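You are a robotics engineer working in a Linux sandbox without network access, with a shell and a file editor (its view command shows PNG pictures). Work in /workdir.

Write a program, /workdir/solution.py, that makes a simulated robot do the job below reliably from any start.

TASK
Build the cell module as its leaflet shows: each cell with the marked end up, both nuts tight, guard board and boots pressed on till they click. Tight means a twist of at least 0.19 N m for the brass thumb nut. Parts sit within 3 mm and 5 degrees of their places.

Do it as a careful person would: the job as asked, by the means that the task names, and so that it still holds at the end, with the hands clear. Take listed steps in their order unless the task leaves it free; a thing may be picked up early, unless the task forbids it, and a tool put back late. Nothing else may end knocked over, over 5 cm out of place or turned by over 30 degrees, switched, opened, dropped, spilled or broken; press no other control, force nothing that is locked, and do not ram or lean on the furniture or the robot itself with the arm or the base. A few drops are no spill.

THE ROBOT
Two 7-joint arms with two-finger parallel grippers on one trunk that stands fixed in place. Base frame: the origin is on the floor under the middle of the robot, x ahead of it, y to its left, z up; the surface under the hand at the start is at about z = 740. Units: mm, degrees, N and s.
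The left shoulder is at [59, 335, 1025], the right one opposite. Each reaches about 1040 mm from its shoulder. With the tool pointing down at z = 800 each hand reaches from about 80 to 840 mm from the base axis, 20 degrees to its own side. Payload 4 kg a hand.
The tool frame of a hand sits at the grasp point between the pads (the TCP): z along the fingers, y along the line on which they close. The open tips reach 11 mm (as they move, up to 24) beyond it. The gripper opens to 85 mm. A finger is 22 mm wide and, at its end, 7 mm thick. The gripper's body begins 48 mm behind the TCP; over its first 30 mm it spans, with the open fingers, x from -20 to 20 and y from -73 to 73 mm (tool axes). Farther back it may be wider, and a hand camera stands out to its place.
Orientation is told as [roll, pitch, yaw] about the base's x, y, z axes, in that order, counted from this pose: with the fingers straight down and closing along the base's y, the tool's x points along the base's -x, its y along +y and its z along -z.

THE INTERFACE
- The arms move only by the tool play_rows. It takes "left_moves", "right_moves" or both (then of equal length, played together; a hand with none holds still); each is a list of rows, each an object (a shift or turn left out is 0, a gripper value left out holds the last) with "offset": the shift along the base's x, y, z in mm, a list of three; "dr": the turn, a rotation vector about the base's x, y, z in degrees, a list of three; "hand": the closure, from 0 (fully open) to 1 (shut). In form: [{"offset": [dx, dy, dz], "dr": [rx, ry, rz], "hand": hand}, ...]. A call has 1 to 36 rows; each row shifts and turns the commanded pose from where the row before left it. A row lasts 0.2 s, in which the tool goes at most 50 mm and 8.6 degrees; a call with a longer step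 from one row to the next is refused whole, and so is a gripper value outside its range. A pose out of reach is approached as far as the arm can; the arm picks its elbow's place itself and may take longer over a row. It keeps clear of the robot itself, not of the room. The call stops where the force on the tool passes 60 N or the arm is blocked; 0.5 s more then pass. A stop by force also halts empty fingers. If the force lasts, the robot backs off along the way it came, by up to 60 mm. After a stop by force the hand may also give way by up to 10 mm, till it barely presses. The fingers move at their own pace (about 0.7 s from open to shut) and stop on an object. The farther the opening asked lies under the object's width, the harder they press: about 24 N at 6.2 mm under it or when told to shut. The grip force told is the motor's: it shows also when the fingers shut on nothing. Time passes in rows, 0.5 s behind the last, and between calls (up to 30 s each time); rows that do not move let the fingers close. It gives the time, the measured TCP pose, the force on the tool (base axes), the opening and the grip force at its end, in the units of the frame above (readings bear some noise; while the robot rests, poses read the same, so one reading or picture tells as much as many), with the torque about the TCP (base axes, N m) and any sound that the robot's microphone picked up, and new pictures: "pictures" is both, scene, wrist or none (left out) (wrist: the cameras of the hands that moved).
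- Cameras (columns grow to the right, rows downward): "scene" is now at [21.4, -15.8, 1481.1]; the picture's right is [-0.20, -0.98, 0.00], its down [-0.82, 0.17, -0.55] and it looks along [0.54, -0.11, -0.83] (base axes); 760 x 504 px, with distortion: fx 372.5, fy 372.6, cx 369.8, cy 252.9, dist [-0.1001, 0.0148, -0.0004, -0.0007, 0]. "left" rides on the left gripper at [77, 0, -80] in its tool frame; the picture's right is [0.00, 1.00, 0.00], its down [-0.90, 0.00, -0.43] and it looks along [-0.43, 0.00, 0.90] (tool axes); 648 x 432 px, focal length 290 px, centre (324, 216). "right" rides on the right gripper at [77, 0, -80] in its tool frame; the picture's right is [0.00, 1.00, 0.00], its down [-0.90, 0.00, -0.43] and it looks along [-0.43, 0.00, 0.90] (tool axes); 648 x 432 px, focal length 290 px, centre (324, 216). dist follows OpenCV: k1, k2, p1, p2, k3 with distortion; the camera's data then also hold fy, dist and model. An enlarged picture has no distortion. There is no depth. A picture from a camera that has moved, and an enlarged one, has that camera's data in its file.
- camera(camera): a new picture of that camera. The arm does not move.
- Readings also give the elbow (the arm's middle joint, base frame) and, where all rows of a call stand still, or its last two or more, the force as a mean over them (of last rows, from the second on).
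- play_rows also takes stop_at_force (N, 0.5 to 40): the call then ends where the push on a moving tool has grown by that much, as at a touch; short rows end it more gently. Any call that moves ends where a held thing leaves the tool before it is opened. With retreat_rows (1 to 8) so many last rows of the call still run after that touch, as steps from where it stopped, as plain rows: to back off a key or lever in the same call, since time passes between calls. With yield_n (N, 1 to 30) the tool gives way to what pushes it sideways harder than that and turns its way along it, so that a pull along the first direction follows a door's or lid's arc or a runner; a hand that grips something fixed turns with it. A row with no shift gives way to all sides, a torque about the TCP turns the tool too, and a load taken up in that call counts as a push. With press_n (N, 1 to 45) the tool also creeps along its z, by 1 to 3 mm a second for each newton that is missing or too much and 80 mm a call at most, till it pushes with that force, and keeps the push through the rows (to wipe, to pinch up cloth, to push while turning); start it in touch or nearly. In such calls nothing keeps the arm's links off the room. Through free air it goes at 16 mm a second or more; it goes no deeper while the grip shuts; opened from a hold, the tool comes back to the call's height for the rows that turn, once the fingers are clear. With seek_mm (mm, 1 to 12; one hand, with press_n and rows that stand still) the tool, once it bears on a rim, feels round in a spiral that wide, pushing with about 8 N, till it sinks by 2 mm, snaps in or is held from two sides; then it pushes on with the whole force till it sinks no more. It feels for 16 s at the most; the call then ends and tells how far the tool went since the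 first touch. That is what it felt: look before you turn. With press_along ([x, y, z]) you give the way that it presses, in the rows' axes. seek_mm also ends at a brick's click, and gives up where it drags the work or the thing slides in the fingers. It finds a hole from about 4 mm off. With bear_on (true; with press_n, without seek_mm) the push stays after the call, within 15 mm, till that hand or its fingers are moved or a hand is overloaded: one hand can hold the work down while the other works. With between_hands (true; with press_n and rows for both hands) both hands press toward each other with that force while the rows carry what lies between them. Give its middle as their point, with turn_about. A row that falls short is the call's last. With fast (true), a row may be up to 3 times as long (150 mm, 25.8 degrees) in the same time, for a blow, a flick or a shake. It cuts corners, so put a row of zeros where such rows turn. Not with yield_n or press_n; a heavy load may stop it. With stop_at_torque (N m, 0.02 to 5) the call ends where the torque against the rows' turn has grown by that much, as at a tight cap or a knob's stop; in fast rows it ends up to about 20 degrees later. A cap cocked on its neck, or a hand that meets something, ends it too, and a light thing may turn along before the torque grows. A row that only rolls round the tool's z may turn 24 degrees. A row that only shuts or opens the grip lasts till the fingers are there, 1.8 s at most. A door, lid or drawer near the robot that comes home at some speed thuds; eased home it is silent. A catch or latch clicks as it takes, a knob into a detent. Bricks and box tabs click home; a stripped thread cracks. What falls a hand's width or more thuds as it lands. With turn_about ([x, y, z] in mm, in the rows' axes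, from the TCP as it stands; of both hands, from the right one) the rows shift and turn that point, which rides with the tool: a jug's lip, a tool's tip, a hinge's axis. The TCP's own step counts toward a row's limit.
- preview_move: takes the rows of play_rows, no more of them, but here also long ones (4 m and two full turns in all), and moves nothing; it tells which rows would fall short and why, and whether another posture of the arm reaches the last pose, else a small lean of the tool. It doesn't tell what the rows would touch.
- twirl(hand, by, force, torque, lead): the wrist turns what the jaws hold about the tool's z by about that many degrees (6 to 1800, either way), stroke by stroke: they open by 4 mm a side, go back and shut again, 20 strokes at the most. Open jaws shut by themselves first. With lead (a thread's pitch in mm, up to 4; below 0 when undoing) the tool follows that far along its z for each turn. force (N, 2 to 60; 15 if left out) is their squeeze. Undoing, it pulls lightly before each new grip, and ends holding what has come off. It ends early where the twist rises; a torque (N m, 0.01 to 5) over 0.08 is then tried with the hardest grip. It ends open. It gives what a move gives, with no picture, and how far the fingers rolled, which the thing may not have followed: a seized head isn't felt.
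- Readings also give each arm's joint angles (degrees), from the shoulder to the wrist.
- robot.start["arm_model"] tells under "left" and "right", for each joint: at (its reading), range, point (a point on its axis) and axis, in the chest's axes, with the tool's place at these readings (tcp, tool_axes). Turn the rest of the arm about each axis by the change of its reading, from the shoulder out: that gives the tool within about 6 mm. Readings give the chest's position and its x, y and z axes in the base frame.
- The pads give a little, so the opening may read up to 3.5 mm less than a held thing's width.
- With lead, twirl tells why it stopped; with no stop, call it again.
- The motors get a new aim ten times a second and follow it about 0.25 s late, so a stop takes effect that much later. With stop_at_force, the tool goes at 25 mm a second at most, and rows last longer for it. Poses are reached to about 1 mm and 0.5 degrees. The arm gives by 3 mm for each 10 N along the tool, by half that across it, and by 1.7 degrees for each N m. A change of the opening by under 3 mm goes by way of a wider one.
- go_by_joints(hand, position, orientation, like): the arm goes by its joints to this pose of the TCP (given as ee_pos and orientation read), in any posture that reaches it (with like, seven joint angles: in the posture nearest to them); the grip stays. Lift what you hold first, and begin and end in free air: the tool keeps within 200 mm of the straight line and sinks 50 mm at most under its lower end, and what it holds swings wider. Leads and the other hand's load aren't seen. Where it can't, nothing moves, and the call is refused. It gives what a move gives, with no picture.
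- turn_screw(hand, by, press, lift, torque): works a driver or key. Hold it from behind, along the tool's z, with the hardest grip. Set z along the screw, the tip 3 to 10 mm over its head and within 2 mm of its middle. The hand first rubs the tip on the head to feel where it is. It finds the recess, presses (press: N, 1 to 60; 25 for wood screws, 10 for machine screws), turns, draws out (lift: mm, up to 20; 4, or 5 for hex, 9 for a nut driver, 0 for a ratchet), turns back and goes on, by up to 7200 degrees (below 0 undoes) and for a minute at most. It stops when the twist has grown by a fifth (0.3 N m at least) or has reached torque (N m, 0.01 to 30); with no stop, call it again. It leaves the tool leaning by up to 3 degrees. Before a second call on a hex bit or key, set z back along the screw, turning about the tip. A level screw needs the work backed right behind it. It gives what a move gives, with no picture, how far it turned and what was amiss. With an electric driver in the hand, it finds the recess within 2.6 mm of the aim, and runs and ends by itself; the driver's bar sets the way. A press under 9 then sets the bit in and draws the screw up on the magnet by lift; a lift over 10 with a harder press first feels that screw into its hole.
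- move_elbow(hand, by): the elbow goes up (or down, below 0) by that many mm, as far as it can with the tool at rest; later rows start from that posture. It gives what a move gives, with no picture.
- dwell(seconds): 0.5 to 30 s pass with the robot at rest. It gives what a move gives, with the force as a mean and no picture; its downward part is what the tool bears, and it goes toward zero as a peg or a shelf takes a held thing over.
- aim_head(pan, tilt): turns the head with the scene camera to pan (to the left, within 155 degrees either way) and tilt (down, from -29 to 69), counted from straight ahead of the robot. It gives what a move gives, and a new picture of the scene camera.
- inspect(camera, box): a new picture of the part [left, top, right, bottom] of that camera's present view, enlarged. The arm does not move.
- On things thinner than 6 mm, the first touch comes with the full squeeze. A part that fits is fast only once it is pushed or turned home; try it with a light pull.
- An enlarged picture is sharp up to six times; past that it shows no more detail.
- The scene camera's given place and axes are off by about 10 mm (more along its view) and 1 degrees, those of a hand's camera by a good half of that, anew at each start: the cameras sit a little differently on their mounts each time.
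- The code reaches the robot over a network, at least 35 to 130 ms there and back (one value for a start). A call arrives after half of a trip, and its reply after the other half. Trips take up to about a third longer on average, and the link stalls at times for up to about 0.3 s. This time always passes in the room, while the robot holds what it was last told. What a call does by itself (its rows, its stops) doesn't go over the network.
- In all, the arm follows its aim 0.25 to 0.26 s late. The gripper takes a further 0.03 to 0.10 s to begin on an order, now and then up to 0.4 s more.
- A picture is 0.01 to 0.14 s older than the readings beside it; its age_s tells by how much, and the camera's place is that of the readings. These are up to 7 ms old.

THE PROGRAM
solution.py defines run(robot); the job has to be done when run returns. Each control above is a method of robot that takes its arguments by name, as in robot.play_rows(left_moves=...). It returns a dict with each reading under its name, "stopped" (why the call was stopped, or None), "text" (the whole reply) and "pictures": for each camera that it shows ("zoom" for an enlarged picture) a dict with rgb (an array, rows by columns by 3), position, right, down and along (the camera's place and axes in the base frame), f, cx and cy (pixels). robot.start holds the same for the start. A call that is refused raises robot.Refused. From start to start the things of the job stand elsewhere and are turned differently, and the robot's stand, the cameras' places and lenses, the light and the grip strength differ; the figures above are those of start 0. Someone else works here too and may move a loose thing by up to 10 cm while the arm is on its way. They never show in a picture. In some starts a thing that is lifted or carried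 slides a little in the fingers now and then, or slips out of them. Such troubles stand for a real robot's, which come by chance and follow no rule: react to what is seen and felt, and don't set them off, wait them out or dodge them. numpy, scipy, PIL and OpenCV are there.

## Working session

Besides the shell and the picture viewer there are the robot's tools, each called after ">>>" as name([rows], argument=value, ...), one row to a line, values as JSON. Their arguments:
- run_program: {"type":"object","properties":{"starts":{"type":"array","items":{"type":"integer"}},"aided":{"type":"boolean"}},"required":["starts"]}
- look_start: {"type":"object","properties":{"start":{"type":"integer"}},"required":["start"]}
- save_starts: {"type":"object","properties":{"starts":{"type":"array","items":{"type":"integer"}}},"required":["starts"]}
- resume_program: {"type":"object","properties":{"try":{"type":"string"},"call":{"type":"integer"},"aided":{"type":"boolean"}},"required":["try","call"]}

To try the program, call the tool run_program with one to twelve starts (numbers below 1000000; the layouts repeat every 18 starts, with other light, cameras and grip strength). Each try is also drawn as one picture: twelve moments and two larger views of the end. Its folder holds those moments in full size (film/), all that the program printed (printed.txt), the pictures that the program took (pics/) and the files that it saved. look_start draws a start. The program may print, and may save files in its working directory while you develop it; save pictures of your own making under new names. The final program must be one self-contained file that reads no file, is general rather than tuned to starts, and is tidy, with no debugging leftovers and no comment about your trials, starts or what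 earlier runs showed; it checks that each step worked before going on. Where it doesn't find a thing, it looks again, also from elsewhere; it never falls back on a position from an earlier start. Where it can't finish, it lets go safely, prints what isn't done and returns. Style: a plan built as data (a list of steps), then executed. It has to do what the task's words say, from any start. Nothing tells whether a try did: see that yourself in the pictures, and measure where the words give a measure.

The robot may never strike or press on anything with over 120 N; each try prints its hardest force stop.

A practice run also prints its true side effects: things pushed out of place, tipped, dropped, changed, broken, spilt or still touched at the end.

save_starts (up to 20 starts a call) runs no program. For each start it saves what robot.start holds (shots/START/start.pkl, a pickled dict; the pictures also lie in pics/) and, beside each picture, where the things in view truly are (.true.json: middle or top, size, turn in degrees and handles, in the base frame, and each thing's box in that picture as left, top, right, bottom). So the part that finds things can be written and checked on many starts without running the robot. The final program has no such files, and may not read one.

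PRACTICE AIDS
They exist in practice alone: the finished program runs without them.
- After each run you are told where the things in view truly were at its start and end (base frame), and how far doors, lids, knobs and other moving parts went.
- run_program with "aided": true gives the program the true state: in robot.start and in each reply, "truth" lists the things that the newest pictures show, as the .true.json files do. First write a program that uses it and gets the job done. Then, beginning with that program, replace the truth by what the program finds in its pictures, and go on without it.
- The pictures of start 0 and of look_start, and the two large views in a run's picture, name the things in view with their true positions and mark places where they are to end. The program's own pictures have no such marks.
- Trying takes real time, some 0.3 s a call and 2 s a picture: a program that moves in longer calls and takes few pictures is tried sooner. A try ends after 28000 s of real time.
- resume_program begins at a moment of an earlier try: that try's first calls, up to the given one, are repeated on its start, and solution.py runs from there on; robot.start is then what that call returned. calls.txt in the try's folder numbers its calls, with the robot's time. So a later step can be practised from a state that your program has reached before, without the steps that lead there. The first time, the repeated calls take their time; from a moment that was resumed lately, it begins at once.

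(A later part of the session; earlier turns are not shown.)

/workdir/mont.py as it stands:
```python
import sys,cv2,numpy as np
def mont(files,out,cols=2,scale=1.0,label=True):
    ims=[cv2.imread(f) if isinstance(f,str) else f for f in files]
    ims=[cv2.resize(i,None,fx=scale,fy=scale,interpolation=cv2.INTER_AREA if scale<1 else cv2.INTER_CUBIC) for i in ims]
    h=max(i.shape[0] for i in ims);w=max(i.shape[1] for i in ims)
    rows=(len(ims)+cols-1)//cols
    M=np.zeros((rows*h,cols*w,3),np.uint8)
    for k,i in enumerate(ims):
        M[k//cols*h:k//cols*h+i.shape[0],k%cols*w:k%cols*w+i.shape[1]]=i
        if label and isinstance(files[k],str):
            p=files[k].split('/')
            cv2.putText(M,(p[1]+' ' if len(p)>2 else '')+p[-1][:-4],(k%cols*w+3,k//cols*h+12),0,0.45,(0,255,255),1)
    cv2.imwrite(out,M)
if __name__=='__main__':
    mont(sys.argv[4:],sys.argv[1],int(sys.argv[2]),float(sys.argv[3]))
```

>>> run_program(starts=[72,73,74,75,76,77,78,79,80,81,82,83])

```text
start 72: the program ran to its end; ended at 1388 s after 518 calls; force stops 0; side effects: none; picture: runs/026_start72/film.png
truly, at the start (base frame, mm): module base middle [408.0, -58.0, 798.0], turned -165.0 degrees; temperature sensor middle [546.0, 96.0, 769.0], turned 177.0 degrees; teal cell middle [415.0, 150.0, 775.0], turned 172.0 degrees; teal cell middle [616.0, 150.0, 781.0], turned 137.0 degrees; teal cell middle [510.0, 150.0, 781.0], turned -176.0 degrees; teal cell middle [669.0, 205.0, 781.0], turned -129.0 degrees; teal cell middle [563.0, 150.0, 781.0], turned -82.0 degrees; teal cell middle [616.0, 205.0, 781.0], turned -35.0 degrees; teal cell middle [563.0, 205.0, 781.0], turned 12.0 degrees; teal cell middle [669.0, 150.0, 781.0], turned 59.0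 degrees; spacer sleeve middle [360.0, -305.0, 765.0], turned 24.0 degrees; spacer sleeve middle [686.0, -346.0, 765.0], turned -119.0 degrees; upper cell holder middle [737.0, 15.0, 760.0], turned -90.0 degrees; copper bus plate middle [635.0, 50.0, 757.0], turned -90.0 degrees; copper bus plate middle [635.0, -35.0, 757.0], turned -90.0 degrees; clamp cover middle [737.0, -200.0, 764.0], turned -90.0 degrees
truly, at the end (base frame, mm): module base middle [408.0, -59.0, 798.0], turned -165.0 degrees; temperature sensor middle [408.0, -59.0, 778.0], turned -145.0 degrees; teal cell middle [400.0, -83.0, 790.0], turned -110.0 degrees; teal cell middle [389.0, -42.0, 790.0], turned -175.0 degrees; teal cell middle [373.0, -90.0, 789.0], turned -75.0 degrees; teal cell middle [362.0, -49.0, 789.0], turned 36.0 degrees; teal cell middle [454.0, -68.0, 791.0], turned 27.0 degrees; teal cell middle [444.0, -28.0, 791.0], turned -46.0 degrees; teal cell middle [416.0, -35.0, 791.0], turned 122.0 degrees; teal cell middle [427.0, -76.0, 791.0], turned 76.0 degrees; spacer sleeve middle [478.0, -41.0, 782.0], turned 32.0 degrees; spacer sleeve middle [339.0, -77.0, 778.0], turned -47.0 degrees; upper cell holder middle [407.0, -60.0, 820.0], turned -165.0 degrees; copper bus plate middle [380.0, -67.0, 825.0], turned 14.0 degrees; copper bus plate middle [434.0, -52.0, 827.0], turned 14.0 degrees; clamp cover middle [407.0, -60.0, 835.0], turned 15.0 degrees
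The module is built.

start 73: the program ran to its end; ended at 1343 s after 549 calls; force stops 0; side effects: none; picture: runs/026_start73/film.png
truly, at the start (base frame, mm): module base middle [462.0, -115.0, 798.0], turned 92.0 degrees; temperature sensor middle [713.0, 142.0, 769.0], turned -164.0 degrees; teal cell middle [349.0, 226.0, 775.0], turned 126.0 degrees; teal cell middle [631.0, 123.0, 781.0], turned 83.0 degrees; teal cell middle [559.0, 191.0, 781.0], turned -177.0 degrees; teal cell middle [718.0, 244.0, 781.0], turned -130.0 degrees; teal cell middle [612.0, 190.0, 781.0], turned -83.0 degrees; teal cell middle [665.0, 244.0, 781.0], turned -36.0 degrees; teal cell middle [612.0, 245.0, 781.0], turned 11.0 degrees; teal cell middle [718.0, 189.0, 781.0], turned 58.0 degrees; spacer sleeve middle [599.0, -129.0, 771.0], turned -15.0 degrees; spacer sleeve middle [654.0, -227.0, 771.0], turned 176.0 degrees; upper cell holder middle [784.0, 53.0, 760.0], turned -91.0 degrees; copper bus plate middle [683.0, 89.0, 757.0], turned -91.0 degrees; copper bus plate middle [682.0, 4.0, 757.0], turned -91.0 degrees; clamp cover middle [748.0, -164.0, 764.0], turned 83.0 degrees
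truly, at the end (base frame, mm): module base middle [461.0, -116.0, 798.0], turned 91.0 degrees; temperature sensor middle [461.0, -116.0, 778.0], turned -29.0 degrees; teal cell middle [440.0, -102.0, 789.0], turned 107.0 degrees; teal cell middle [482.0, -157.0, 792.0], turned -148.0 degrees; teal cell middle [440.0, -130.0, 789.0], turned 4.0 degrees; teal cell middle [481.0, -73.0, 791.0], turned -117.0 degrees; teal cell middle [481.0, -101.0, 791.0], turned -163.0 degrees; teal cell middle [441.0, -158.0, 789.0], turned -61.0 degrees; teal cell middle [482.0, -129.0, 792.0], turned 25.0 degrees; teal cell middle [439.0, -74.0, 789.0], turned -53.0 degrees; spacer sleeve middle [463.0, -188.0, 780.0], turned 16.0 degrees; spacer sleeve middle [460.0, -44.0, 780.0], turned -137.0 degrees; upper cell holder middle [459.0, -116.0, 819.0], turned -89.0 degrees; copper bus plate middle [459.0, -144.0, 826.0], turned -89.0 degrees; copper bus plate middle [458.0, -89.0, 826.0], turned 91.0 degrees; clamp cover middle [458.0, -116.0, 834.0], turned -89.0 degrees
The module is built.

start 74: the program ran to its end; ended at 1379 s after 528 calls; force stops 0; side effects: none; picture: runs/026_start74/film.png
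truly, at the start (base frame, mm): module base middle [393.0, 67.0, 798.0], turned -103.0 degrees; temperature sensor middle [503.0, 7.0, 769.0], turned 52.0 degrees; teal cell middle [445.0, 255.0, 775.0], turned 65.0 degrees; teal cell middle [616.0, 200.0, 781.0], turned 137.0 degrees; teal cell middle [510.0, 200.0, 781.0], turned -176.0 degrees; teal cell middle [669.0, 255.0, 781.0], turned -129.0 degrees; teal cell middle [589.0, -49.0, 781.0], turned -94.0 degrees; teal cell middle [616.0, 255.0, 781.0], turned -35.0 degrees; teal cell middle [563.0, 255.0, 781.0], turned 12.0 degrees; teal cell middle [669.0, 200.0, 781.0], turned 59.0 degrees; spacer sleeve middle [496.0, -37.0, 771.0], turned 33.0 degrees; spacer sleeve middle [571.0, 5.0, 771.0], turned -90.0 degrees; upper cell holder middle [737.0, 65.0, 760.0], turned -90.0 degrees; copper bus plate middle [635.0, 100.0, 757.0], turned -90.0 degrees; copper bus plate middle [635.0, 15.0, 757.0], turned -90.0 degrees; clamp cover middle [736.0, -164.0, 764.0], turned -111.0 degrees
truly, at the end (base frame, mm): module base middle [391.0, 68.0, 798.0], turned -103.0 degrees; temperature sensor middle [392.0, 67.0, 778.0], turned 63.0 degrees; teal cell middle [408.0, 49.0, 791.0], turned 68.0 degrees; teal cell middle [421.0, 104.0, 791.0], turned 153.0 degrees; teal cell middle [361.0, 32.0, 789.0], turned 179.0 degrees; teal cell middle [402.0, 22.0, 791.0], turned 127.0 degrees; teal cell middle [380.0, 114.0, 789.0], turned -58.0 degrees; teal cell middle [367.0, 59.0, 789.0], turned 14.0 degrees; teal cell middle [374.0, 86.0, 789.0], turned 110.0 degrees; teal cell middle [414.0, 76.0, 791.0], turned 97.0 degrees; spacer sleeve middle [408.0, 138.0, 780.0], turned 72.0 degrees; spacer sleeve middle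 [375.0, -3.0, 780.0], turned -112.0 degrees; upper cell holder middle [389.0, 68.0, 819.0], turned 77.0 degrees; copper bus plate middle [381.0, 41.0, 826.0], turned -103.0 degrees; copper bus plate middle [395.0, 96.0, 826.0], turned 77.0 degrees; clamp cover middle [387.0, 69.0, 834.0], turned 77.0 degrees
The module is built.

start 75: the program ran to its end; ended at 1339 s after 528 calls; force stops 0; side effects: none; picture: runs/026_start75/film.png
truly, at the start (base frame, mm): module base middle [419.0, -110.0, 798.0], turned -45.0 degrees; temperature sensor middle [563.0, 4.0, 769.0], turned -13.0 degrees; teal cell middle [425.0, 91.0, 750.0], turned -90.0 degrees; teal cell middle [616.0, 40.0, 781.0], turned 137.0 degrees; teal cell middle [510.0, 40.0, 781.0], turned -176.0 degrees; teal cell middle [669.0, 96.0, 781.0], turned -129.0 degrees; teal cell middle [563.0, 40.0, 781.0], turned -82.0 degrees; teal cell middle [616.0, 95.0, 781.0], turned -35.0 degrees; teal cell middle [563.0, 95.0, 781.0], turned 12.0 degrees; teal cell middle [669.0, 41.0, 781.0], turned 59.0 degrees; spacer sleeve middle [435.0, -380.0, 747.0], turned -77.0 degrees; spacer sleeve middle [668.0, -361.0, 771.0], turned 22.0 degrees; upper cell holder middle [738.0, -94.0, 760.0], turned -90.0 degrees; copper bus plate middle [636.0, -60.0, 757.0], turned -90.0 degrees; copper bus plate middle [637.0, -145.0, 757.0], turned -90.0 degrees; clamp cover middle [757.0, -344.0, 764.0], turned -95.0 degrees
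truly, at the end (base frame, mm): module base middle [419.0, -109.0, 798.0], turned -45.0 degrees; temperature sensor middle [419.0, -110.0, 778.0], turned 43.0 degrees; teal cell middle [444.0, -104.0, 791.0], turned -59.0 degrees; teal cell middle [414.0, -134.0, 791.0], turned -164.0 degrees; teal cell middle [394.0, -115.0, 790.0], turned -122.0 degrees; teal cell middle [434.0, -154.0, 792.0], turned -125.0 degrees; teal cell middle [374.0, -95.0, 789.0], turned -100.0 degrees; teal cell middle [404.0, -65.0, 789.0], turned 15.0 degrees; teal cell middle [424.0, -85.0, 790.0], turned 14.0 degrees; teal cell middle [463.0, -124.0, 792.0], turned -56.0 degrees; spacer sleeve middle [367.0, -59.0, 778.0], turned -164.0 degrees; upper cell holder middle [418.0, -109.0, 820.0], turned -44.0 degrees; copper bus plate middle [438.0, -128.0, 827.0], turned -44.0 degrees; copper bus plate middle [397.0, -89.0, 826.0], turned 135.0 degrees; clamp cover middle [418.0, -108.0, 835.0], turned 135.0 degrees; brass thumb nut middle [469.0, -159.0, 852.0], turned -105.0 degrees
The module is built.

start 76: the program ran to its end; ended at 1901 s after 748 calls; force stops 0; side effects: none; picture: runs/026_start76/film.png
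truly, at the start (base frame, mm): module base middle [464.0, -118.0, 798.0], turned -21.0 degrees; temperature sensor middle [486.0, 26.0, 746.0], turned 100.0 degrees; teal cell middle [545.0, 140.0, 781.0], turned -169.0 degrees; teal cell middle [632.0, 7.0, 781.0], turned -118.0 degrees; teal cell middle [560.0, 50.0, 781.0], turned -176.0 degrees; teal cell middle [719.0, 105.0, 781.0], turned -129.0 degrees; teal cell middle [588.0, 4.0, 781.0], turned -72.0 degrees; teal cell middle [666.0, 105.0, 781.0], turned -35.0 degrees; teal cell middle [613.0, 105.0, 781.0], turned 12.0 degrees; teal cell middle [719.0, 50.0, 781.0], turned 59.0 degrees; spacer sleeve middle [657.0, -425.0, 771.0], turned -120.0 degrees; spacer sleeve middle [475.0, -304.0, 765.0], turned -64.0 degrees; upper cell holder middle [796.0, -93.0, 760.0], turned 86.0 degrees; copper bus plate middle [685.0, -50.0, 757.0], turned -90.0 degrees; copper bus plate middle [685.0, -135.0, 757.0], turned -90.0 degrees; clamp cover middle [787.0, -300.0, 764.0], turned -90.0 degrees
truly, at the end (base frame, mm): module base middle [463.0, -118.0, 798.0], turned -21.0 degrees; temperature sensor middle [463.0, -118.0, 778.0], turned -138.0 degrees; teal cell middle [483.0, -104.0, 791.0], turned -112.0 degrees; teal cell middle [431.0, -84.0, 789.0], turned 166.0 degrees; teal cell middle [443.0, -133.0, 790.0], turned -107.0 degrees; teal cell middle [510.0, -113.0, 791.0], turned -178.0 degrees; teal cell middle [416.0, -123.0, 789.0], turned 147.0 degrees; teal cell middle [469.0, -143.0, 791.0], turned -67.0 degrees; teal cell middle [495.0, -153.0, 791.0], turned 84.0 degrees; teal cell middle [457.0, -94.0, 790.0], turned 153.0 degrees; spacer sleeve middle [396.0, -93.0, 778.0], turned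 -62.0 degrees; spacer sleeve middle [531.0, -144.0, 782.0], turned -78.0 degrees; upper cell holder middle [463.0, -118.0, 820.0], turned 159.0 degrees; copper bus plate middle [489.0, -127.0, 827.0], turned 159.0 degrees; copper bus plate middle [436.0, -107.0, 825.0], turned -21.0 degrees; clamp cover middle [462.0, -118.0, 835.0], turned -21.0 degrees
The module is built.

start 77: the program ran to its end; ended at 1616 s after 623 calls; force stops 0; side effects: none; picture: runs/026_start77/film.png
truly, at the start (base frame, mm): module base middle [514.0, -15.0, 799.0], turned -173.0 degrees; temperature sensor middle [765.0, 241.0, 769.0], turned -60.0 degrees; teal cell middle [562.0, 239.0, 781.0], turned 164.0 degrees; teal cell middle [702.0, 99.0, 781.0], turned -89.0 degrees; teal cell middle [560.0, 150.0, 781.0], turned -176.0 degrees; teal cell middle [719.0, 205.0, 781.0], turned -129.0 degrees; teal cell middle [595.0, 109.0, 781.0], turned 35.0 degrees; teal cell middle [666.0, 205.0, 781.0], turned -35.0 degrees; teal cell middle [613.0, 205.0, 781.0], turned 12.0 degrees; teal cell middle [719.0, 150.0, 781.0], turned 59.0 degrees; spacer sleeve middle [427.0, -159.0, 765.0], turned 3.0 degrees; spacer sleeve middle [869.0, -166.0, 747.0], turned -97.0 degrees; upper cell holder middle [787.0, 15.0, 760.0], turned -90.0 degrees; copper bus plate middle [685.0, 50.0, 757.0], turned -90.0 degrees; copper bus plate middle [685.0, -35.0, 757.0], turned -90.0 degrees; clamp cover middle [787.0, -200.0, 764.0], turned -90.0 degrees
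truly, at the end (base frame, mm): module base middle [508.0, -14.0, 799.0], turned -171.0 degrees; temperature sensor middle [508.0, -14.0, 779.0], turned 160.0 degrees; teal cell middle [491.0, 5.0, 790.0], turned -85.0 degrees; teal cell middle [497.0, -37.0, 791.0], turned -151.0 degrees; teal cell middle [518.0, 9.0, 791.0], turned -171.0 degrees; teal cell middle [463.0, 0.0, 789.0], turned -111.0 degrees; teal cell middle [553.0, -28.0, 792.0], turned -176.0 degrees; teal cell middle [546.0, 13.0, 792.0], turned -36.0 degrees; teal cell middle [525.0, -32.0, 792.0], turned 78.0 degrees; teal cell middle [470.0, -41.0, 790.0], turned -90.0 degrees; spacer sleeve middle [579.0, -2.0, 783.0], turned -25.0 degrees; spacer sleeve middle [437.0, -26.0, 778.0], turned 51.0 degrees; upper cell holder middle [507.0, -14.0, 820.0], turned -171.0 degrees; copper bus plate middle [534.0, -9.0, 828.0], turned 9.0 degrees; copper bus plate middle [480.0, -19.0, 826.0], turned 9.0 degrees; clamp cover middle [507.0, -14.0, 835.0], turned 9.0 degrees
The module is built.

start 78: the program ran to its end; ended at 1400 s after 551 calls; force stops 0; side effects: none; picture: runs/026_start78/film.png
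truly, at the start (base frame, mm): module base middle [508.0, -58.0, 801.0], turned 76.0 degrees; temperature sensor middle [834.0, 201.0, 763.0], turned -95.0 degrees; teal cell middle [384.0, 97.0, 775.0], turned -73.0 degrees; teal cell middle [616.0, 100.0, 781.0], turned 137.0 degrees; teal cell middle [510.0, 100.0, 781.0], turned -176.0 degrees; teal cell middle [669.0, 155.0, 781.0], turned -129.0 degrees; teal cell middle [563.0, 100.0, 781.0], turned -82.0 degrees; teal cell middle [616.0, 155.0, 781.0], turned -35.0 degrees; teal cell middle [563.0, 155.0, 781.0], turned 12.0 degrees; teal cell middle [669.0, 100.0, 781.0], turned 59.0 degrees; spacer sleeve middle [625.0, -391.0, 765.0], turned 32.0 degrees; spacer sleeve middle [423.0, -256.0, 765.0], turned -1.0 degrees; upper cell holder middle [737.0, -35.0, 760.0], turned -90.0 degrees; copper bus plate middle [635.0, 0.0, 757.0], turned -90.0 degrees; copper bus plate middle [635.0, -85.0, 757.0], turned -90.0 degrees; clamp cover middle [739.0, -235.0, 764.0], turned 76.0 degrees
truly, at the end (base frame, mm): module base middle [509.0, -58.0, 801.0], turned 76.0 degrees; temperature sensor middle [509.0, -58.0, 781.0], turned -169.0 degrees; teal cell middle [519.0, -104.0, 793.0], turned 155.0 degrees; teal cell middle [533.0, -49.0, 793.0], turned 113.0 degrees; teal cell middle [526.0, -76.0, 793.0], turned 96.0 degrees; teal cell middle [499.0, -12.0, 793.0], turned -77.0 degrees; teal cell middle [478.0, -94.0, 793.0], turned -133.0 degrees; teal cell middle [492.0, -39.0, 793.0], turned -50.0 degrees; teal cell middle [539.0, -22.0, 793.0], turned 56.0 degrees; teal cell middle [485.0, -66.0, 793.0], turned 23.0 degrees; spacer sleeve middle [491.0, -127.0, 783.0], turned 29.0 degrees; spacer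 sleeve middle [525.0, 12.0, 783.0], turned 72.0 degrees; upper cell holder middle [509.0, -57.0, 822.0], turned 76.0 degrees; copper bus plate middle [516.0, -29.0, 829.0], turned 76.0 degrees; copper bus plate middle [503.0, -84.0, 829.0], turned 76.0 degrees; clamp cover middle [509.0, -57.0, 837.0], turned 76.0 degrees
The module is built.

start 79: the program ran to its end; ended at 1322 s after 537 calls; force stops 0; side effects: none; picture: runs/026_start79/film.png
truly, at the start (base frame, mm): module base middle [438.0, -6.0, 798.0], turned 105.0 degrees; temperature sensor middle [567.0, -81.0, 769.0], turned -3.0 degrees; teal cell middle [441.0, 194.0, 775.0], turned -31.0 degrees; teal cell middle [616.0, 150.0, 781.0], turned 137.0 degrees; teal cell middle [510.0, 150.0, 781.0], turned -176.0 degrees; teal cell middle [669.0, 205.0, 781.0], turned -129.0 degrees; teal cell middle [569.0, 31.0, 781.0], turned -158.0 degrees; teal cell middle [616.0, 205.0, 781.0], turned -35.0 degrees; teal cell middle [563.0, 205.0, 781.0], turned 12.0 degrees; teal cell middle [669.0, 150.0, 781.0], turned 59.0 degrees; spacer sleeve middle [712.0, -320.0, 771.0], turned 164.0 degrees; spacer sleeve middle [675.0, -217.0, 771.0], turned 147.0 degrees; upper cell holder middle [737.0, 15.0, 760.0], turned -90.0 degrees; copper bus plate middle [635.0, 50.0, 757.0], turned -90.0 degrees; copper bus plate middle [635.0, -35.0, 757.0], turned -90.0 degrees; clamp cover middle [472.0, -252.0, 761.0], turned 18.0 degrees
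truly, at the end (base frame, mm): module base middle [438.0, -6.0, 798.0], turned 105.0 degrees; temperature sensor middle [438.0, -6.0, 778.0], turned 14.0 degrees; teal cell middle [414.0, 2.0, 789.0], turned -43.0 degrees; teal cell middle [454.0, 13.0, 791.0], turned 180.0 degrees; teal cell middle [461.0, -14.0, 791.0], turned 25.0 degrees; teal cell middle [447.0, 40.0, 791.0], turned 145.0 degrees; teal cell middle [468.0, -41.0, 792.0], turned -115.0 degrees; teal cell middle [428.0, -52.0, 790.0], turned -16.0 degrees; teal cell middle [421.0, -25.0, 790.0], turned 7.0 degrees; teal cell middle [407.0, 30.0, 789.0], turned 11.0 degrees; spacer sleeve middle [420.0, 64.0, 779.0], turned 63.0 degrees; spacer sleeve middle [456.0, -75.0, 781.0], turned -169.0 degrees; upper cell holder middle [436.0, -6.0, 820.0], turned 105.0 degrees; copper bus plate middle [428.0, 21.0, 826.0], turned -75.0 degrees; copper bus plate middle [443.0, -34.0, 827.0], turned -75.0 degrees; clamp cover middle [436.0, -5.0, 835.0], turned -75.0 degrees
The module is built.

start 80: the program ran to its end; ended at 1459 s after 542 calls; force stops 0; side effects: none; picture: runs/026_start80/film.png
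truly, at the start (base frame, mm): module base middle [472.0, -75.0, 798.0], turned 1.0 degrees; temperature sensor middle [491.0, 50.0, 763.0], turned 147.0 degrees; teal cell middle [445.0, 194.0, 775.0], turned 72.0 degrees; teal cell middle [690.0, 156.0, 781.0], turned 86.0 degrees; teal cell middle [560.0, 200.0, 781.0], turned -176.0 degrees; teal cell middle [719.0, 255.0, 781.0], turned -129.0 degrees; teal cell middle [616.0, 153.0, 781.0], turned -135.0 degrees; teal cell middle [666.0, 255.0, 781.0], turned -35.0 degrees; teal cell middle [613.0, 255.0, 781.0], turned 12.0 degrees; teal cell middle [719.0, 200.0, 781.0], turned 59.0 degrees; spacer sleeve middle [836.0, -126.0, 771.0], turned 96.0 degrees; spacer sleeve middle [668.0, -265.0, 771.0], turned 120.0 degrees; upper cell holder middle [787.0, 65.0, 760.0], turned -90.0 degrees; copper bus plate middle [685.0, 100.0, 757.0], turned -90.0 degrees; copper bus plate middle [685.0, 15.0, 757.0], turned -90.0 degrees; clamp cover middle [787.0, -150.0, 764.0], turned -90.0 degrees
truly, at the end (base frame, mm): module base middle [472.0, -75.0, 798.0], turned 1.0 degrees; temperature sensor middle [473.0, -76.0, 778.0], turned 75.0 degrees; teal cell middle [486.0, -54.0, 791.0], turned 116.0 degrees; teal cell middle [430.0, -97.0, 789.0], turned -160.0 degrees; teal cell middle [458.0, -55.0, 790.0], turned -118.0 degrees; teal cell middle [514.0, -96.0, 791.0], turned -109.0 degrees; teal cell middle [430.0, -55.0, 789.0], turned 176.0 degrees; teal cell middle [487.0, -96.0, 791.0], turned -22.0 degrees; teal cell middle [459.0, -97.0, 790.0], turned 80.0 degrees; teal cell middle [514.0, -54.0, 791.0], turned 55.0 degrees; spacer sleeve middle [545.0, -74.0, 782.0], turned -76.0 degrees; spacer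 sleeve middle [401.0, -77.0, 778.0], turned -172.0 degrees; upper cell holder middle [472.0, -76.0, 820.0], turned 1.0 degrees; copper bus plate middle [444.0, -76.0, 825.0], turned 1.0 degrees; copper bus plate middle [500.0, -75.0, 827.0], turned 1.0 degrees; clamp cover middle [470.0, -75.0, 835.0], turned 1.0 degrees
The module is built.

start 81: the program ran to its end; ended at 1267 s after 511 calls; force stops 0; side effects: none; picture: runs/026_start81/film.png
truly, at the start (base frame, mm): module base middle [487.0, 34.0, 798.0], turned -175.0 degrees; temperature sensor middle [462.0, 119.0, 763.0], turned 71.0 degrees; teal cell middle [566.0, 202.0, 781.0], turned 90.0 degrees; teal cell middle [668.0, 104.0, 781.0], turned -90.0 degrees; teal cell middle [566.0, 147.0, 781.0], turned -176.0 degrees; teal cell middle [725.0, 202.0, 781.0], turned -129.0 degrees; teal cell middle [619.0, 147.0, 781.0], turned -82.0 degrees; teal cell middle [672.0, 202.0, 781.0], turned -35.0 degrees; teal cell middle [619.0, 202.0, 781.0], turned 12.0 degrees; teal cell middle [725.0, 147.0, 781.0], turned 59.0 degrees; spacer sleeve middle [392.0, -252.0, 765.0], turned 81.0 degrees; spacer sleeve middle [562.0, -186.0, 771.0], turned 124.0 degrees; upper cell holder middle [786.0, -11.0, 760.0], turned -87.0 degrees; copper bus plate middle [692.0, 47.0, 757.0], turned -90.0 degrees; copper bus plate middle [692.0, -38.0, 757.0], turned -90.0 degrees; clamp cover middle [794.0, -203.0, 764.0], turned -90.0 degrees
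truly, at the end (base frame, mm): module base middle [487.0, 34.0, 798.0], turned -175.0 degrees; temperature sensor middle [488.0, 34.0, 778.0], turned 88.0 degrees; teal cell middle [528.0, 58.0, 791.0], turned -2.0 degrees; teal cell middle [472.0, 53.0, 790.0], turned -145.0 degrees; teal cell middle [500.0, 56.0, 791.0], turned -84.0 degrees; teal cell middle [444.0, 52.0, 789.0], turned 122.0 degrees; teal cell middle [531.0, 17.0, 791.0], turned -2.0 degrees; teal cell middle [475.0, 11.0, 790.0], turned 9.0 degrees; teal cell middle [503.0, 14.0, 791.0], turned -19.0 degrees; teal cell middle [447.0, 10.0, 789.0], turned -41.0 degrees; spacer sleeve middle [416.0, 28.0, 778.0], turned -126.0 degrees; spacer sleeve middle [559.0, 40.0, 782.0], turned 119.0 degrees; upper cell holder middle [487.0, 34.0, 820.0], turned -175.0 degrees; copper bus plate middle [515.0, 36.0, 827.0], turned 5.0 degrees; copper bus plate middle [459.0, 31.0, 825.0], turned 5.0 degrees; clamp cover middle [487.0, 34.0, 835.0], turned 5.0 degrees
The module is built.

start 82: the program ran to its end; ended at 1467 s after 571 calls; force stops 0; side effects: none; picture: runs/026_start82/film.png
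truly, at the start (base frame, mm): module base middle [418.0, -89.0, 798.0], turned 155.0 degrees; temperature sensor middle [656.0, 102.0, 769.0], turned 64.0 degrees; teal cell middle [289.0, 165.0, 775.0], turned 71.0 degrees; teal cell middle [608.0, 111.0, 781.0], turned 176.0 degrees; teal cell middle [513.0, 146.0, 781.0], turned -176.0 degrees; teal cell middle [672.0, 201.0, 781.0], turned -129.0 degrees; teal cell middle [530.0, 103.0, 781.0], turned 29.0 degrees; teal cell middle [619.0, 201.0, 781.0], turned -35.0 degrees; teal cell middle [566.0, 201.0, 781.0], turned 12.0 degrees; teal cell middle [672.0, 146.0, 781.0], turned 59.0 degrees; spacer sleeve middle [651.0, -348.0, 767.0], turned -10.0 degrees; spacer sleeve middle [755.0, -321.0, 771.0], turned -115.0 degrees; upper cell holder middle [747.0, 25.0, 760.0], turned 93.0 degrees; copper bus plate middle [638.0, 46.0, 757.0], turned -90.0 degrees; copper bus plate middle [638.0, -39.0, 757.0], turned -90.0 degrees; clamp cover middle [766.0, -194.0, 764.0], turned 98.0 degrees
truly, at the end (base frame, mm): module base middle [417.0, -89.0, 798.0], turned 155.0 degrees; temperature sensor middle [417.0, -90.0, 778.0], turned 9.0 degrees; teal cell middle [396.0, -102.0, 790.0], turned -103.0 degrees; teal cell middle [414.0, -65.0, 790.0], turned -113.0 degrees; teal cell middle [439.0, -77.0, 791.0], turned 162.0 degrees; teal cell middle [370.0, -91.0, 789.0], turned -155.0 degrees; teal cell middle [446.0, -127.0, 791.0], turned 128.0 degrees; teal cell middle [464.0, -89.0, 791.0], turned -76.0 degrees; teal cell middle [421.0, -114.0, 791.0], turned -65.0 degrees; teal cell middle [388.0, -52.0, 789.0], turned 22.0 degrees; spacer sleeve middle [352.0, -58.0, 778.0], turned 43.0 degrees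; spacer sleeve middle [482.0, -121.0, 782.0], turned 95.0 degrees; upper cell holder middle [417.0, -89.0, 820.0], turned -25.0 degrees; copper bus plate middle [442.0, -101.0, 827.0], turned -25.0 degrees; copper bus plate middle [392.0, -76.0, 825.0], turned -26.0 degrees; clamp cover middle [416.0, -88.0, 835.0], turned 155.0 degrees
The module is built.

start 83: the program ran to its end; ended at 1574 s after 622 calls; force stops 0; side effects: none; picture: runs/026_start83/film.png
truly, at the start (base frame, mm): module base middle [575.0, 10.0, 801.0], turned -90.0 degrees; temperature sensor middle [568.0, 258.0, 760.0], turned 96.0 degrees; teal cell middle [390.0, 140.0, 775.0], turned 23.0 degrees; teal cell middle [666.0, 200.0, 781.0], turned 137.0 degrees; teal cell middle [560.0, 200.0, 781.0], turned -176.0 degrees; teal cell middle [719.0, 255.0, 781.0], turned -129.0 degrees; teal cell middle [604.0, 160.0, 781.0], turned -11.0 degrees; teal cell middle [666.0, 255.0, 781.0], turned -35.0 degrees; teal cell middle [613.0, 255.0, 781.0], turned 12.0 degrees; teal cell middle [719.0, 200.0, 781.0], turned 59.0 degrees; spacer sleeve middle [749.0, -56.0, 771.0], turned -15.0 degrees; spacer sleeve middle [473.0, -50.0, 747.0], turned 100.0 degrees; upper cell holder middle [787.0, 65.0, 760.0], turned -90.0 degrees; copper bus plate middle [685.0, 100.0, 757.0], turned -90.0 degrees; copper bus plate middle [685.0, 15.0, 757.0], turned -90.0 degrees; clamp cover middle [806.0, -210.0, 764.0], turned -80.0 degrees
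truly, at the end (base frame, mm): module base middle [575.0, 10.0, 801.0], turned -90.0 degrees; temperature sensor middle [575.0, 11.0, 781.0], turned 96.0 degrees; teal cell middle [596.0, -4.0, 793.0], turned -20.0 degrees; teal cell middle [597.0, 52.0, 793.0], turned 167.0 degrees; teal cell middle [596.0, 24.0, 793.0], turned 36.0 degrees; teal cell middle [554.0, -32.0, 793.0], turned 168.0 degrees; teal cell middle [554.0, 52.0, 793.0], turned 114.0 degrees; teal cell middle [554.0, -4.0, 793.0], turned 42.0 degrees; teal cell middle [555.0, 24.0, 793.0], turned 29.0 degrees; teal cell middle [596.0, -32.0, 793.0], turned 51.0 degrees; spacer sleeve middle [576.0, 82.0, 783.0], turned -50.0 degrees; spacer sleeve middle [575.0, -62.0, 783.0], turned -107.0 degrees; upper cell holder middle [575.0, 10.0, 822.0], turned 90.0 degrees; copper bus plate middle [576.0, 38.0, 829.0], turned 90.0 degrees; copper bus plate middle [575.0, -19.0, 829.0], turned 90.0 degrees; clamp cover middle [575.0, 10.0, 837.0], turned -90.0 degrees
The module is built.
```

```bash
cd /workdir; rm -rf /tmp/src_c7a; cp -r src /tmp/src_c7a; W=200 N=12 ./sm 026; python mont.py /tmp/a.png 1 0.55 runs/026_start{72,74,76,77,80,83}/final.jpg
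```

```text
== 026_start72
: STOCK 68 5 gone [] new [] missing [] 
6:   #207 t438 l 6 [-0. 0.4 0.] {press_n: 12, seek_mm: 3} F [-0.3 1. 6.8] w20.6 L[-14.7 20.4 80.5][-2.5 0.9 1.3] STOP stopped in row 6 (left hand): it sank and bears again, or is held from two sides; 
19: PRINT The module is built.
19: FINAL nut[-72.9 -0.2 99.4] nut[71.4 -0.7 99.7] board[-0.5 0.3 103.5] red boot[100. -26.9 16.9] black boot[-102.2 -25.8 15.6]
19: END real 1500s cpu 116s
== 026_start73
3:   #148 t310 l 6 [-0.5 0.5 -0.] {press_n: 12, seek_mm: 3} F [-1.2 -0.1 6.3] w20.7 L[13. -22.6 11.2][2.9 1.1 0.1] STOP stopped in row 6 (left hand): it sank and bears again, or is held from two sides
19: PRINT The module is built.
19: FINAL nut[-72.8 -0.4 99.6] nut[71.1 -0.4 99.8] board[-1. -0.1 103.9] red boot[101. -24.7 13.4] black boot[-102.9 -24.9 14.1]
19: END real 1452s cpu 113s
== 026_start74
0: PRINT temperature sensor: the sensor is not seen in its seat
0: STOCK 102 10 gone [] new [] missing [] 
8:   #264 t526 l 5 [0. 0. 0.] {press_n: 12, seek_mm: 3} F [0.3 0.2 6.3] w20.8 L[42. 21.8 79.6][-0.5 0.3 0.] STOP stopped in row 5 (left hand): it sank and bears again, or is held from two sides; the c
16:   #437 t1016 r 4 [0.1 -0.6 0.] {press_n: 12, seek_mm: 3} F [-0.8 0.2 7.6] w24.8 L[73.6 -0.3 101.5][1.9 0.4 -0.7] {the right tool went since the first touch: [-2.5, -2.5, -4.8]}
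19: PRINT The module is built.
19: FINAL nut[-73.4 -2.2 98.9] nut[70.8 -2.7 100.5] board[-1.3 -3.5 103.9] red boot[100.6 -27.2 16.7] black boot[-101.8 -26.4 14.6]
19: END real 1435s cpu 114s
== 026_start75
: STOCK 81 10 gone [] new [] missing [] 
: STOCK 92 5 gone [] new [] missing [] 
19: PRINT The module is built.
19: FINAL nut[-71.8 -0.3 99.5] nut[72.4 -0.1 99.] board[0.1 0.4 103.3] red boot[101.3 -25.9 15.8] black boot[-100.7 -26.2 16.2]
19: END real 1339s cpu 117s
== 026_start76
: STOCK 83 10 gone [] new [] missing [] 
5:   #220 t451 r 6 [-0.1 -0.4 0.] {press_n: 12, seek_mm: 3} F [-0.5 -1.2 5.5] w21.0 L[-14. -21.6 81.2][1.1 1.2 -0.5] STOP stopped in row 6 (right hand): it sank and bears again, or is held from two si
6:   #234 t478 l 11 [-158.4 -196.9 68.9] F [-2.1 -2.1 0.5] w11.9 L[-11.7 20.3 166.4][0.2 -0. -0.1] [66. 45. 38. 72. -27. 71. -7.] STOP stopped in row 11 (left hand): the held thing left the tool; the 
6: PRINT cell with - up: the cell slipped out of the fingers
6: STOCK 260 10 gone [cell[457. -94. 871.]177] new [] missing [cell] 
6: STOCK 286 10 gone [] new [cell[627. -108. 756.]89] missing [] 
6: STOCK 311 10 gone [] new [] missing [] 
6: PRINT cell with - up: the cell slipped out of the fingers
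6: STOCK 344 10 gone [cell[705. 94. 872.]179] new [cell[700. 182. 750.]91] missing [] 
7:   #404 t925 r 6 [0. 0. 0.] {press_n: 12, seek_mm: 3} F [-0.8 0.5 6.6] w20.6 L[43.4 -19.8 81.1][-0.5 -0.4 0.9] STOP stopped in row 6 (right hand): it sank and bears again, or is held from two sides;
19: PRINT The module is built.
19: FINAL nut[-72.4 -0.4 100.] nut[71.8 -0.2 100.] board[-0.4 -0.7 103.9] red boot[101. -25.9 16.7] black boot[-101.2 -26.5 16.8]
== 026_start77
: STOCK 70 5 gone [] new [] missing [] 
1:   #107 t268 l 6 [-0.4 0.3 -0.] {press_n: 12, seek_mm: 3} F [-0.2 0.3 6.2] w21.0 L[-43. -20.2 10.9][1.8 -1.8 0.3] STOP stopped in row 6 (left hand): it sank and bears again, or is held from two side
6:   #210 t434 l 6 [-0.1 0.3 -0.] {press_n: 12, seek_mm: 3} F [-0.1 0.1 5.9] w20.7 L[-14.8 19.9 80.5][-1. 1. 0.5] STOP stopped in row 6 (left hand): it sank and bears again, or is held from two sides;
8:   #245 t489 l 20 [-241.6 -194. 97.2] F [-0.3 -2.8 -0.1] w12.1 L[-27.8 -18. 192.4][-1.2 -0.6 26.1] [40. 42. 17. 65. -15. 76. -57.] STOP stopped in row 16 (left hand): the held thing left the tool; t
8: PRINT cell with - up: the cell slipped out of the fingers
8: STOCK 270 10 gone [cell[536. 6. 899.]170] new [cell[615. 66. 781.]179] missing [] 
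8: STOCK 294 10 gone [] new [] missing [] 
10:   #355 t740 r 9 [0. 0. 0.] {press_n: 12, seek_mm: 3} F [0.3 -0. 2.4] w14.9 L[75. -5.3 23.][-6.6 3. 0.7] {the right tool went since the first touch: [5.4, 3.6, -84.0]}
10:   #356 t758 r 4 [0. 0. 0.] {press_n: 12, seek_mm: 3} F [-0.2 -0.7 7.2] w14.9 L[80. -3.4 10.][-5.7 3.5 -4.6] {the right tool went since the first touch: [-4.3, -1.1, -1.5]}
17:   #539 t1438 r 4 [-0.3 -0.2 -0.] {press_n: 12, seek_mm: 3} F [0.2 -0.5 7.6] w30.9 L[1.6 0.9 103.4][0.3 -0.3 -0.1] STOP stopped in row 4 (right hand): it sank and bears again, or is held from two s
19: PRINT black boot: the black boot is not seen in its seat
19: STOCK 611 10 gone [] new [] missing [] 
== 026_start78
6:   #189 t385 l 12 [-185.3 -167.7 99.4] F [-2.3 -2.3 -0.9] w12.1 L[-15.4 23.1 192.2][0.4 -0.1 -0.4] [39. 42. -9. 65. 6. 74. 56.] STOP stopped in row 12 (left hand): the held thing left the tool; the 
6: PRINT cell with - up: the cell slipped out of the fingers
6: STOCK 214 10 gone [cell[482. -67. 904.]179] new [cell[593. 34. 781.]179] missing [] 
6: STOCK 238 10 gone [] new [] missing [] 
19: PRINT The module is built.
19: FINAL nut[-72.8 0.9 99.8] nut[71.3 1.1 100.1] board[-0.4 0.2 104.1] red boot[100.5 -25.4 18.] black boot[-101.5 -25.6 16.6]
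19: END real 1375s cpu 120s
== 026_start79
6:   #214 t414 l 6 [-0.4 0.3 -0.] {press_n: 12, seek_mm: 3} F [-1. 0.4 6.] w20.8 L[-13.2 19.7 80.3][-0. 0.4 -0.1] STOP stopped in row 6 (left hand): it sank and bears again, or is held from two sides;
7:   #238 t453 l 6 [-0.5 0.4 -0.] {press_n: 12, seek_mm: 3} F [-1. 0.3 5.8] w20.7 L[43.8 -21.9 80.3][-1.7 0.5 0.2] STOP stopped in row 6 (left hand): it sank and bears again, or is held from two sides
19: PRINT The module is built.
19: FINAL nut[-72.9 -0.2 99.7] nut[71.1 -0.5 99.6] board[-1. -0.3 103.7] red boot[99.9 -26.7 16.4] black boot[-102.2 -26. 16.]
19: END real 1396s cpu 117s
== 026_start80
: STOCK 68 5 gone [] new [] missing [] 
19: PRINT The module is built.
19: FINAL nut[-72.8 -0. 99.6] nut[71.5 -0.3 99.2] board[-1.1 0. 103.5] red boot[100.5 -26.3 16.] black boot[-102.6 -25.4 15.]
19: END real 1506s cpu 125s
== 026_start81
4:   #155 t313 l 6 [-0.4 0.2 -0.] {press_n: 12, seek_mm: 3} F [-0.3 0.2 6.4] w20.8 L[14.3 21. 11.4][1.7 -0.5 -0.3] STOP stopped in row 6 (left hand): it sank and bears again, or is held from two sides
19: PRINT The module is built.
19: FINAL nut[-72.8 -0.5 99.6] nut[71.5 -0.1 99.7] board[-1.1 -0. 103.8] red boot[100.3 -26.3 16.7] black boot[-101.8 -26.1 15.9]
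19: END real 1333s cpu 108s
== 026_start82
: STOCK 70 5 gone [] new [] missing [] 
1:   #106 t256 l 6 [-0.3 0.3 -0.] {press_n: 12, seek_mm: 3} F [0.1 0.4 5.6] w20.9 L[-43.7 -19.8 11.4][1.9 -1.4 -0.] STOP stopped in row 6 (left hand): it sank and bears again, or is held from two side
5:   #191 t401 l 6 [-0.3 0.3 -0.] {press_n: 12, seek_mm: 3} F [-0.8 0.2 6.4] w20.6 L[-13.2 -21.7 79.6][-0.9 0.2 0.5] STOP stopped in row 6 (left hand): it sank and bears again, or is held from two sid
12: PRINT bus plate: the plate slipped out of the fingers
12: STOCK 356 10 gone [plate[574. -62. 872.]8] new [plate[598. -49. 754.]10] missing [] 
17: PRINT guard board: the board slipped out of the fingers
17: STOCK 498 5 gone [board[640. -137. 778.]9] new [board[632. -138. 763.]34] missing [] 
19: PRINT The module is built.
19: FINAL nut[-73.2 0.3 99.9] nut[71.2 0.5 99.5] board[-0.9 -0.2 103.8] red boot[100.2 -25.3 15.8] black boot[-102.2 -26.1 16.5]
19: END real 1565s cpu 159s
== 026_start83
: STOCK 70 5 gone [] new [] missing [] 
: STOCK 94 10 gone [] new [] missing [] 
0: PRINT temperature sensor: the sensor is not seen in its seat
0: STOCK 143 10 gone [] new [] missing [] 
4:   #229 t514 r 6 [-0.3 -0.2 -0.] {press_n: 12, seek_mm: 3} F [-0. -0.7 6.3] w20.9 L[12.1 20.6 12.][0.1 -1. -0.1] STOP stopped in row 6 (right hand): it sank and bears again, or is held from two side
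19: PRINT The module is built.
19: FINAL nut[-72.6 -0. 99.6] nut[71.7 -0.4 99.4] board[-0.6 0.1 103.8] red boot[100.8 -26.8 16.3] black boot[-102.2 -25.7 15.4]
19: END real 1495s cpu 144s
```

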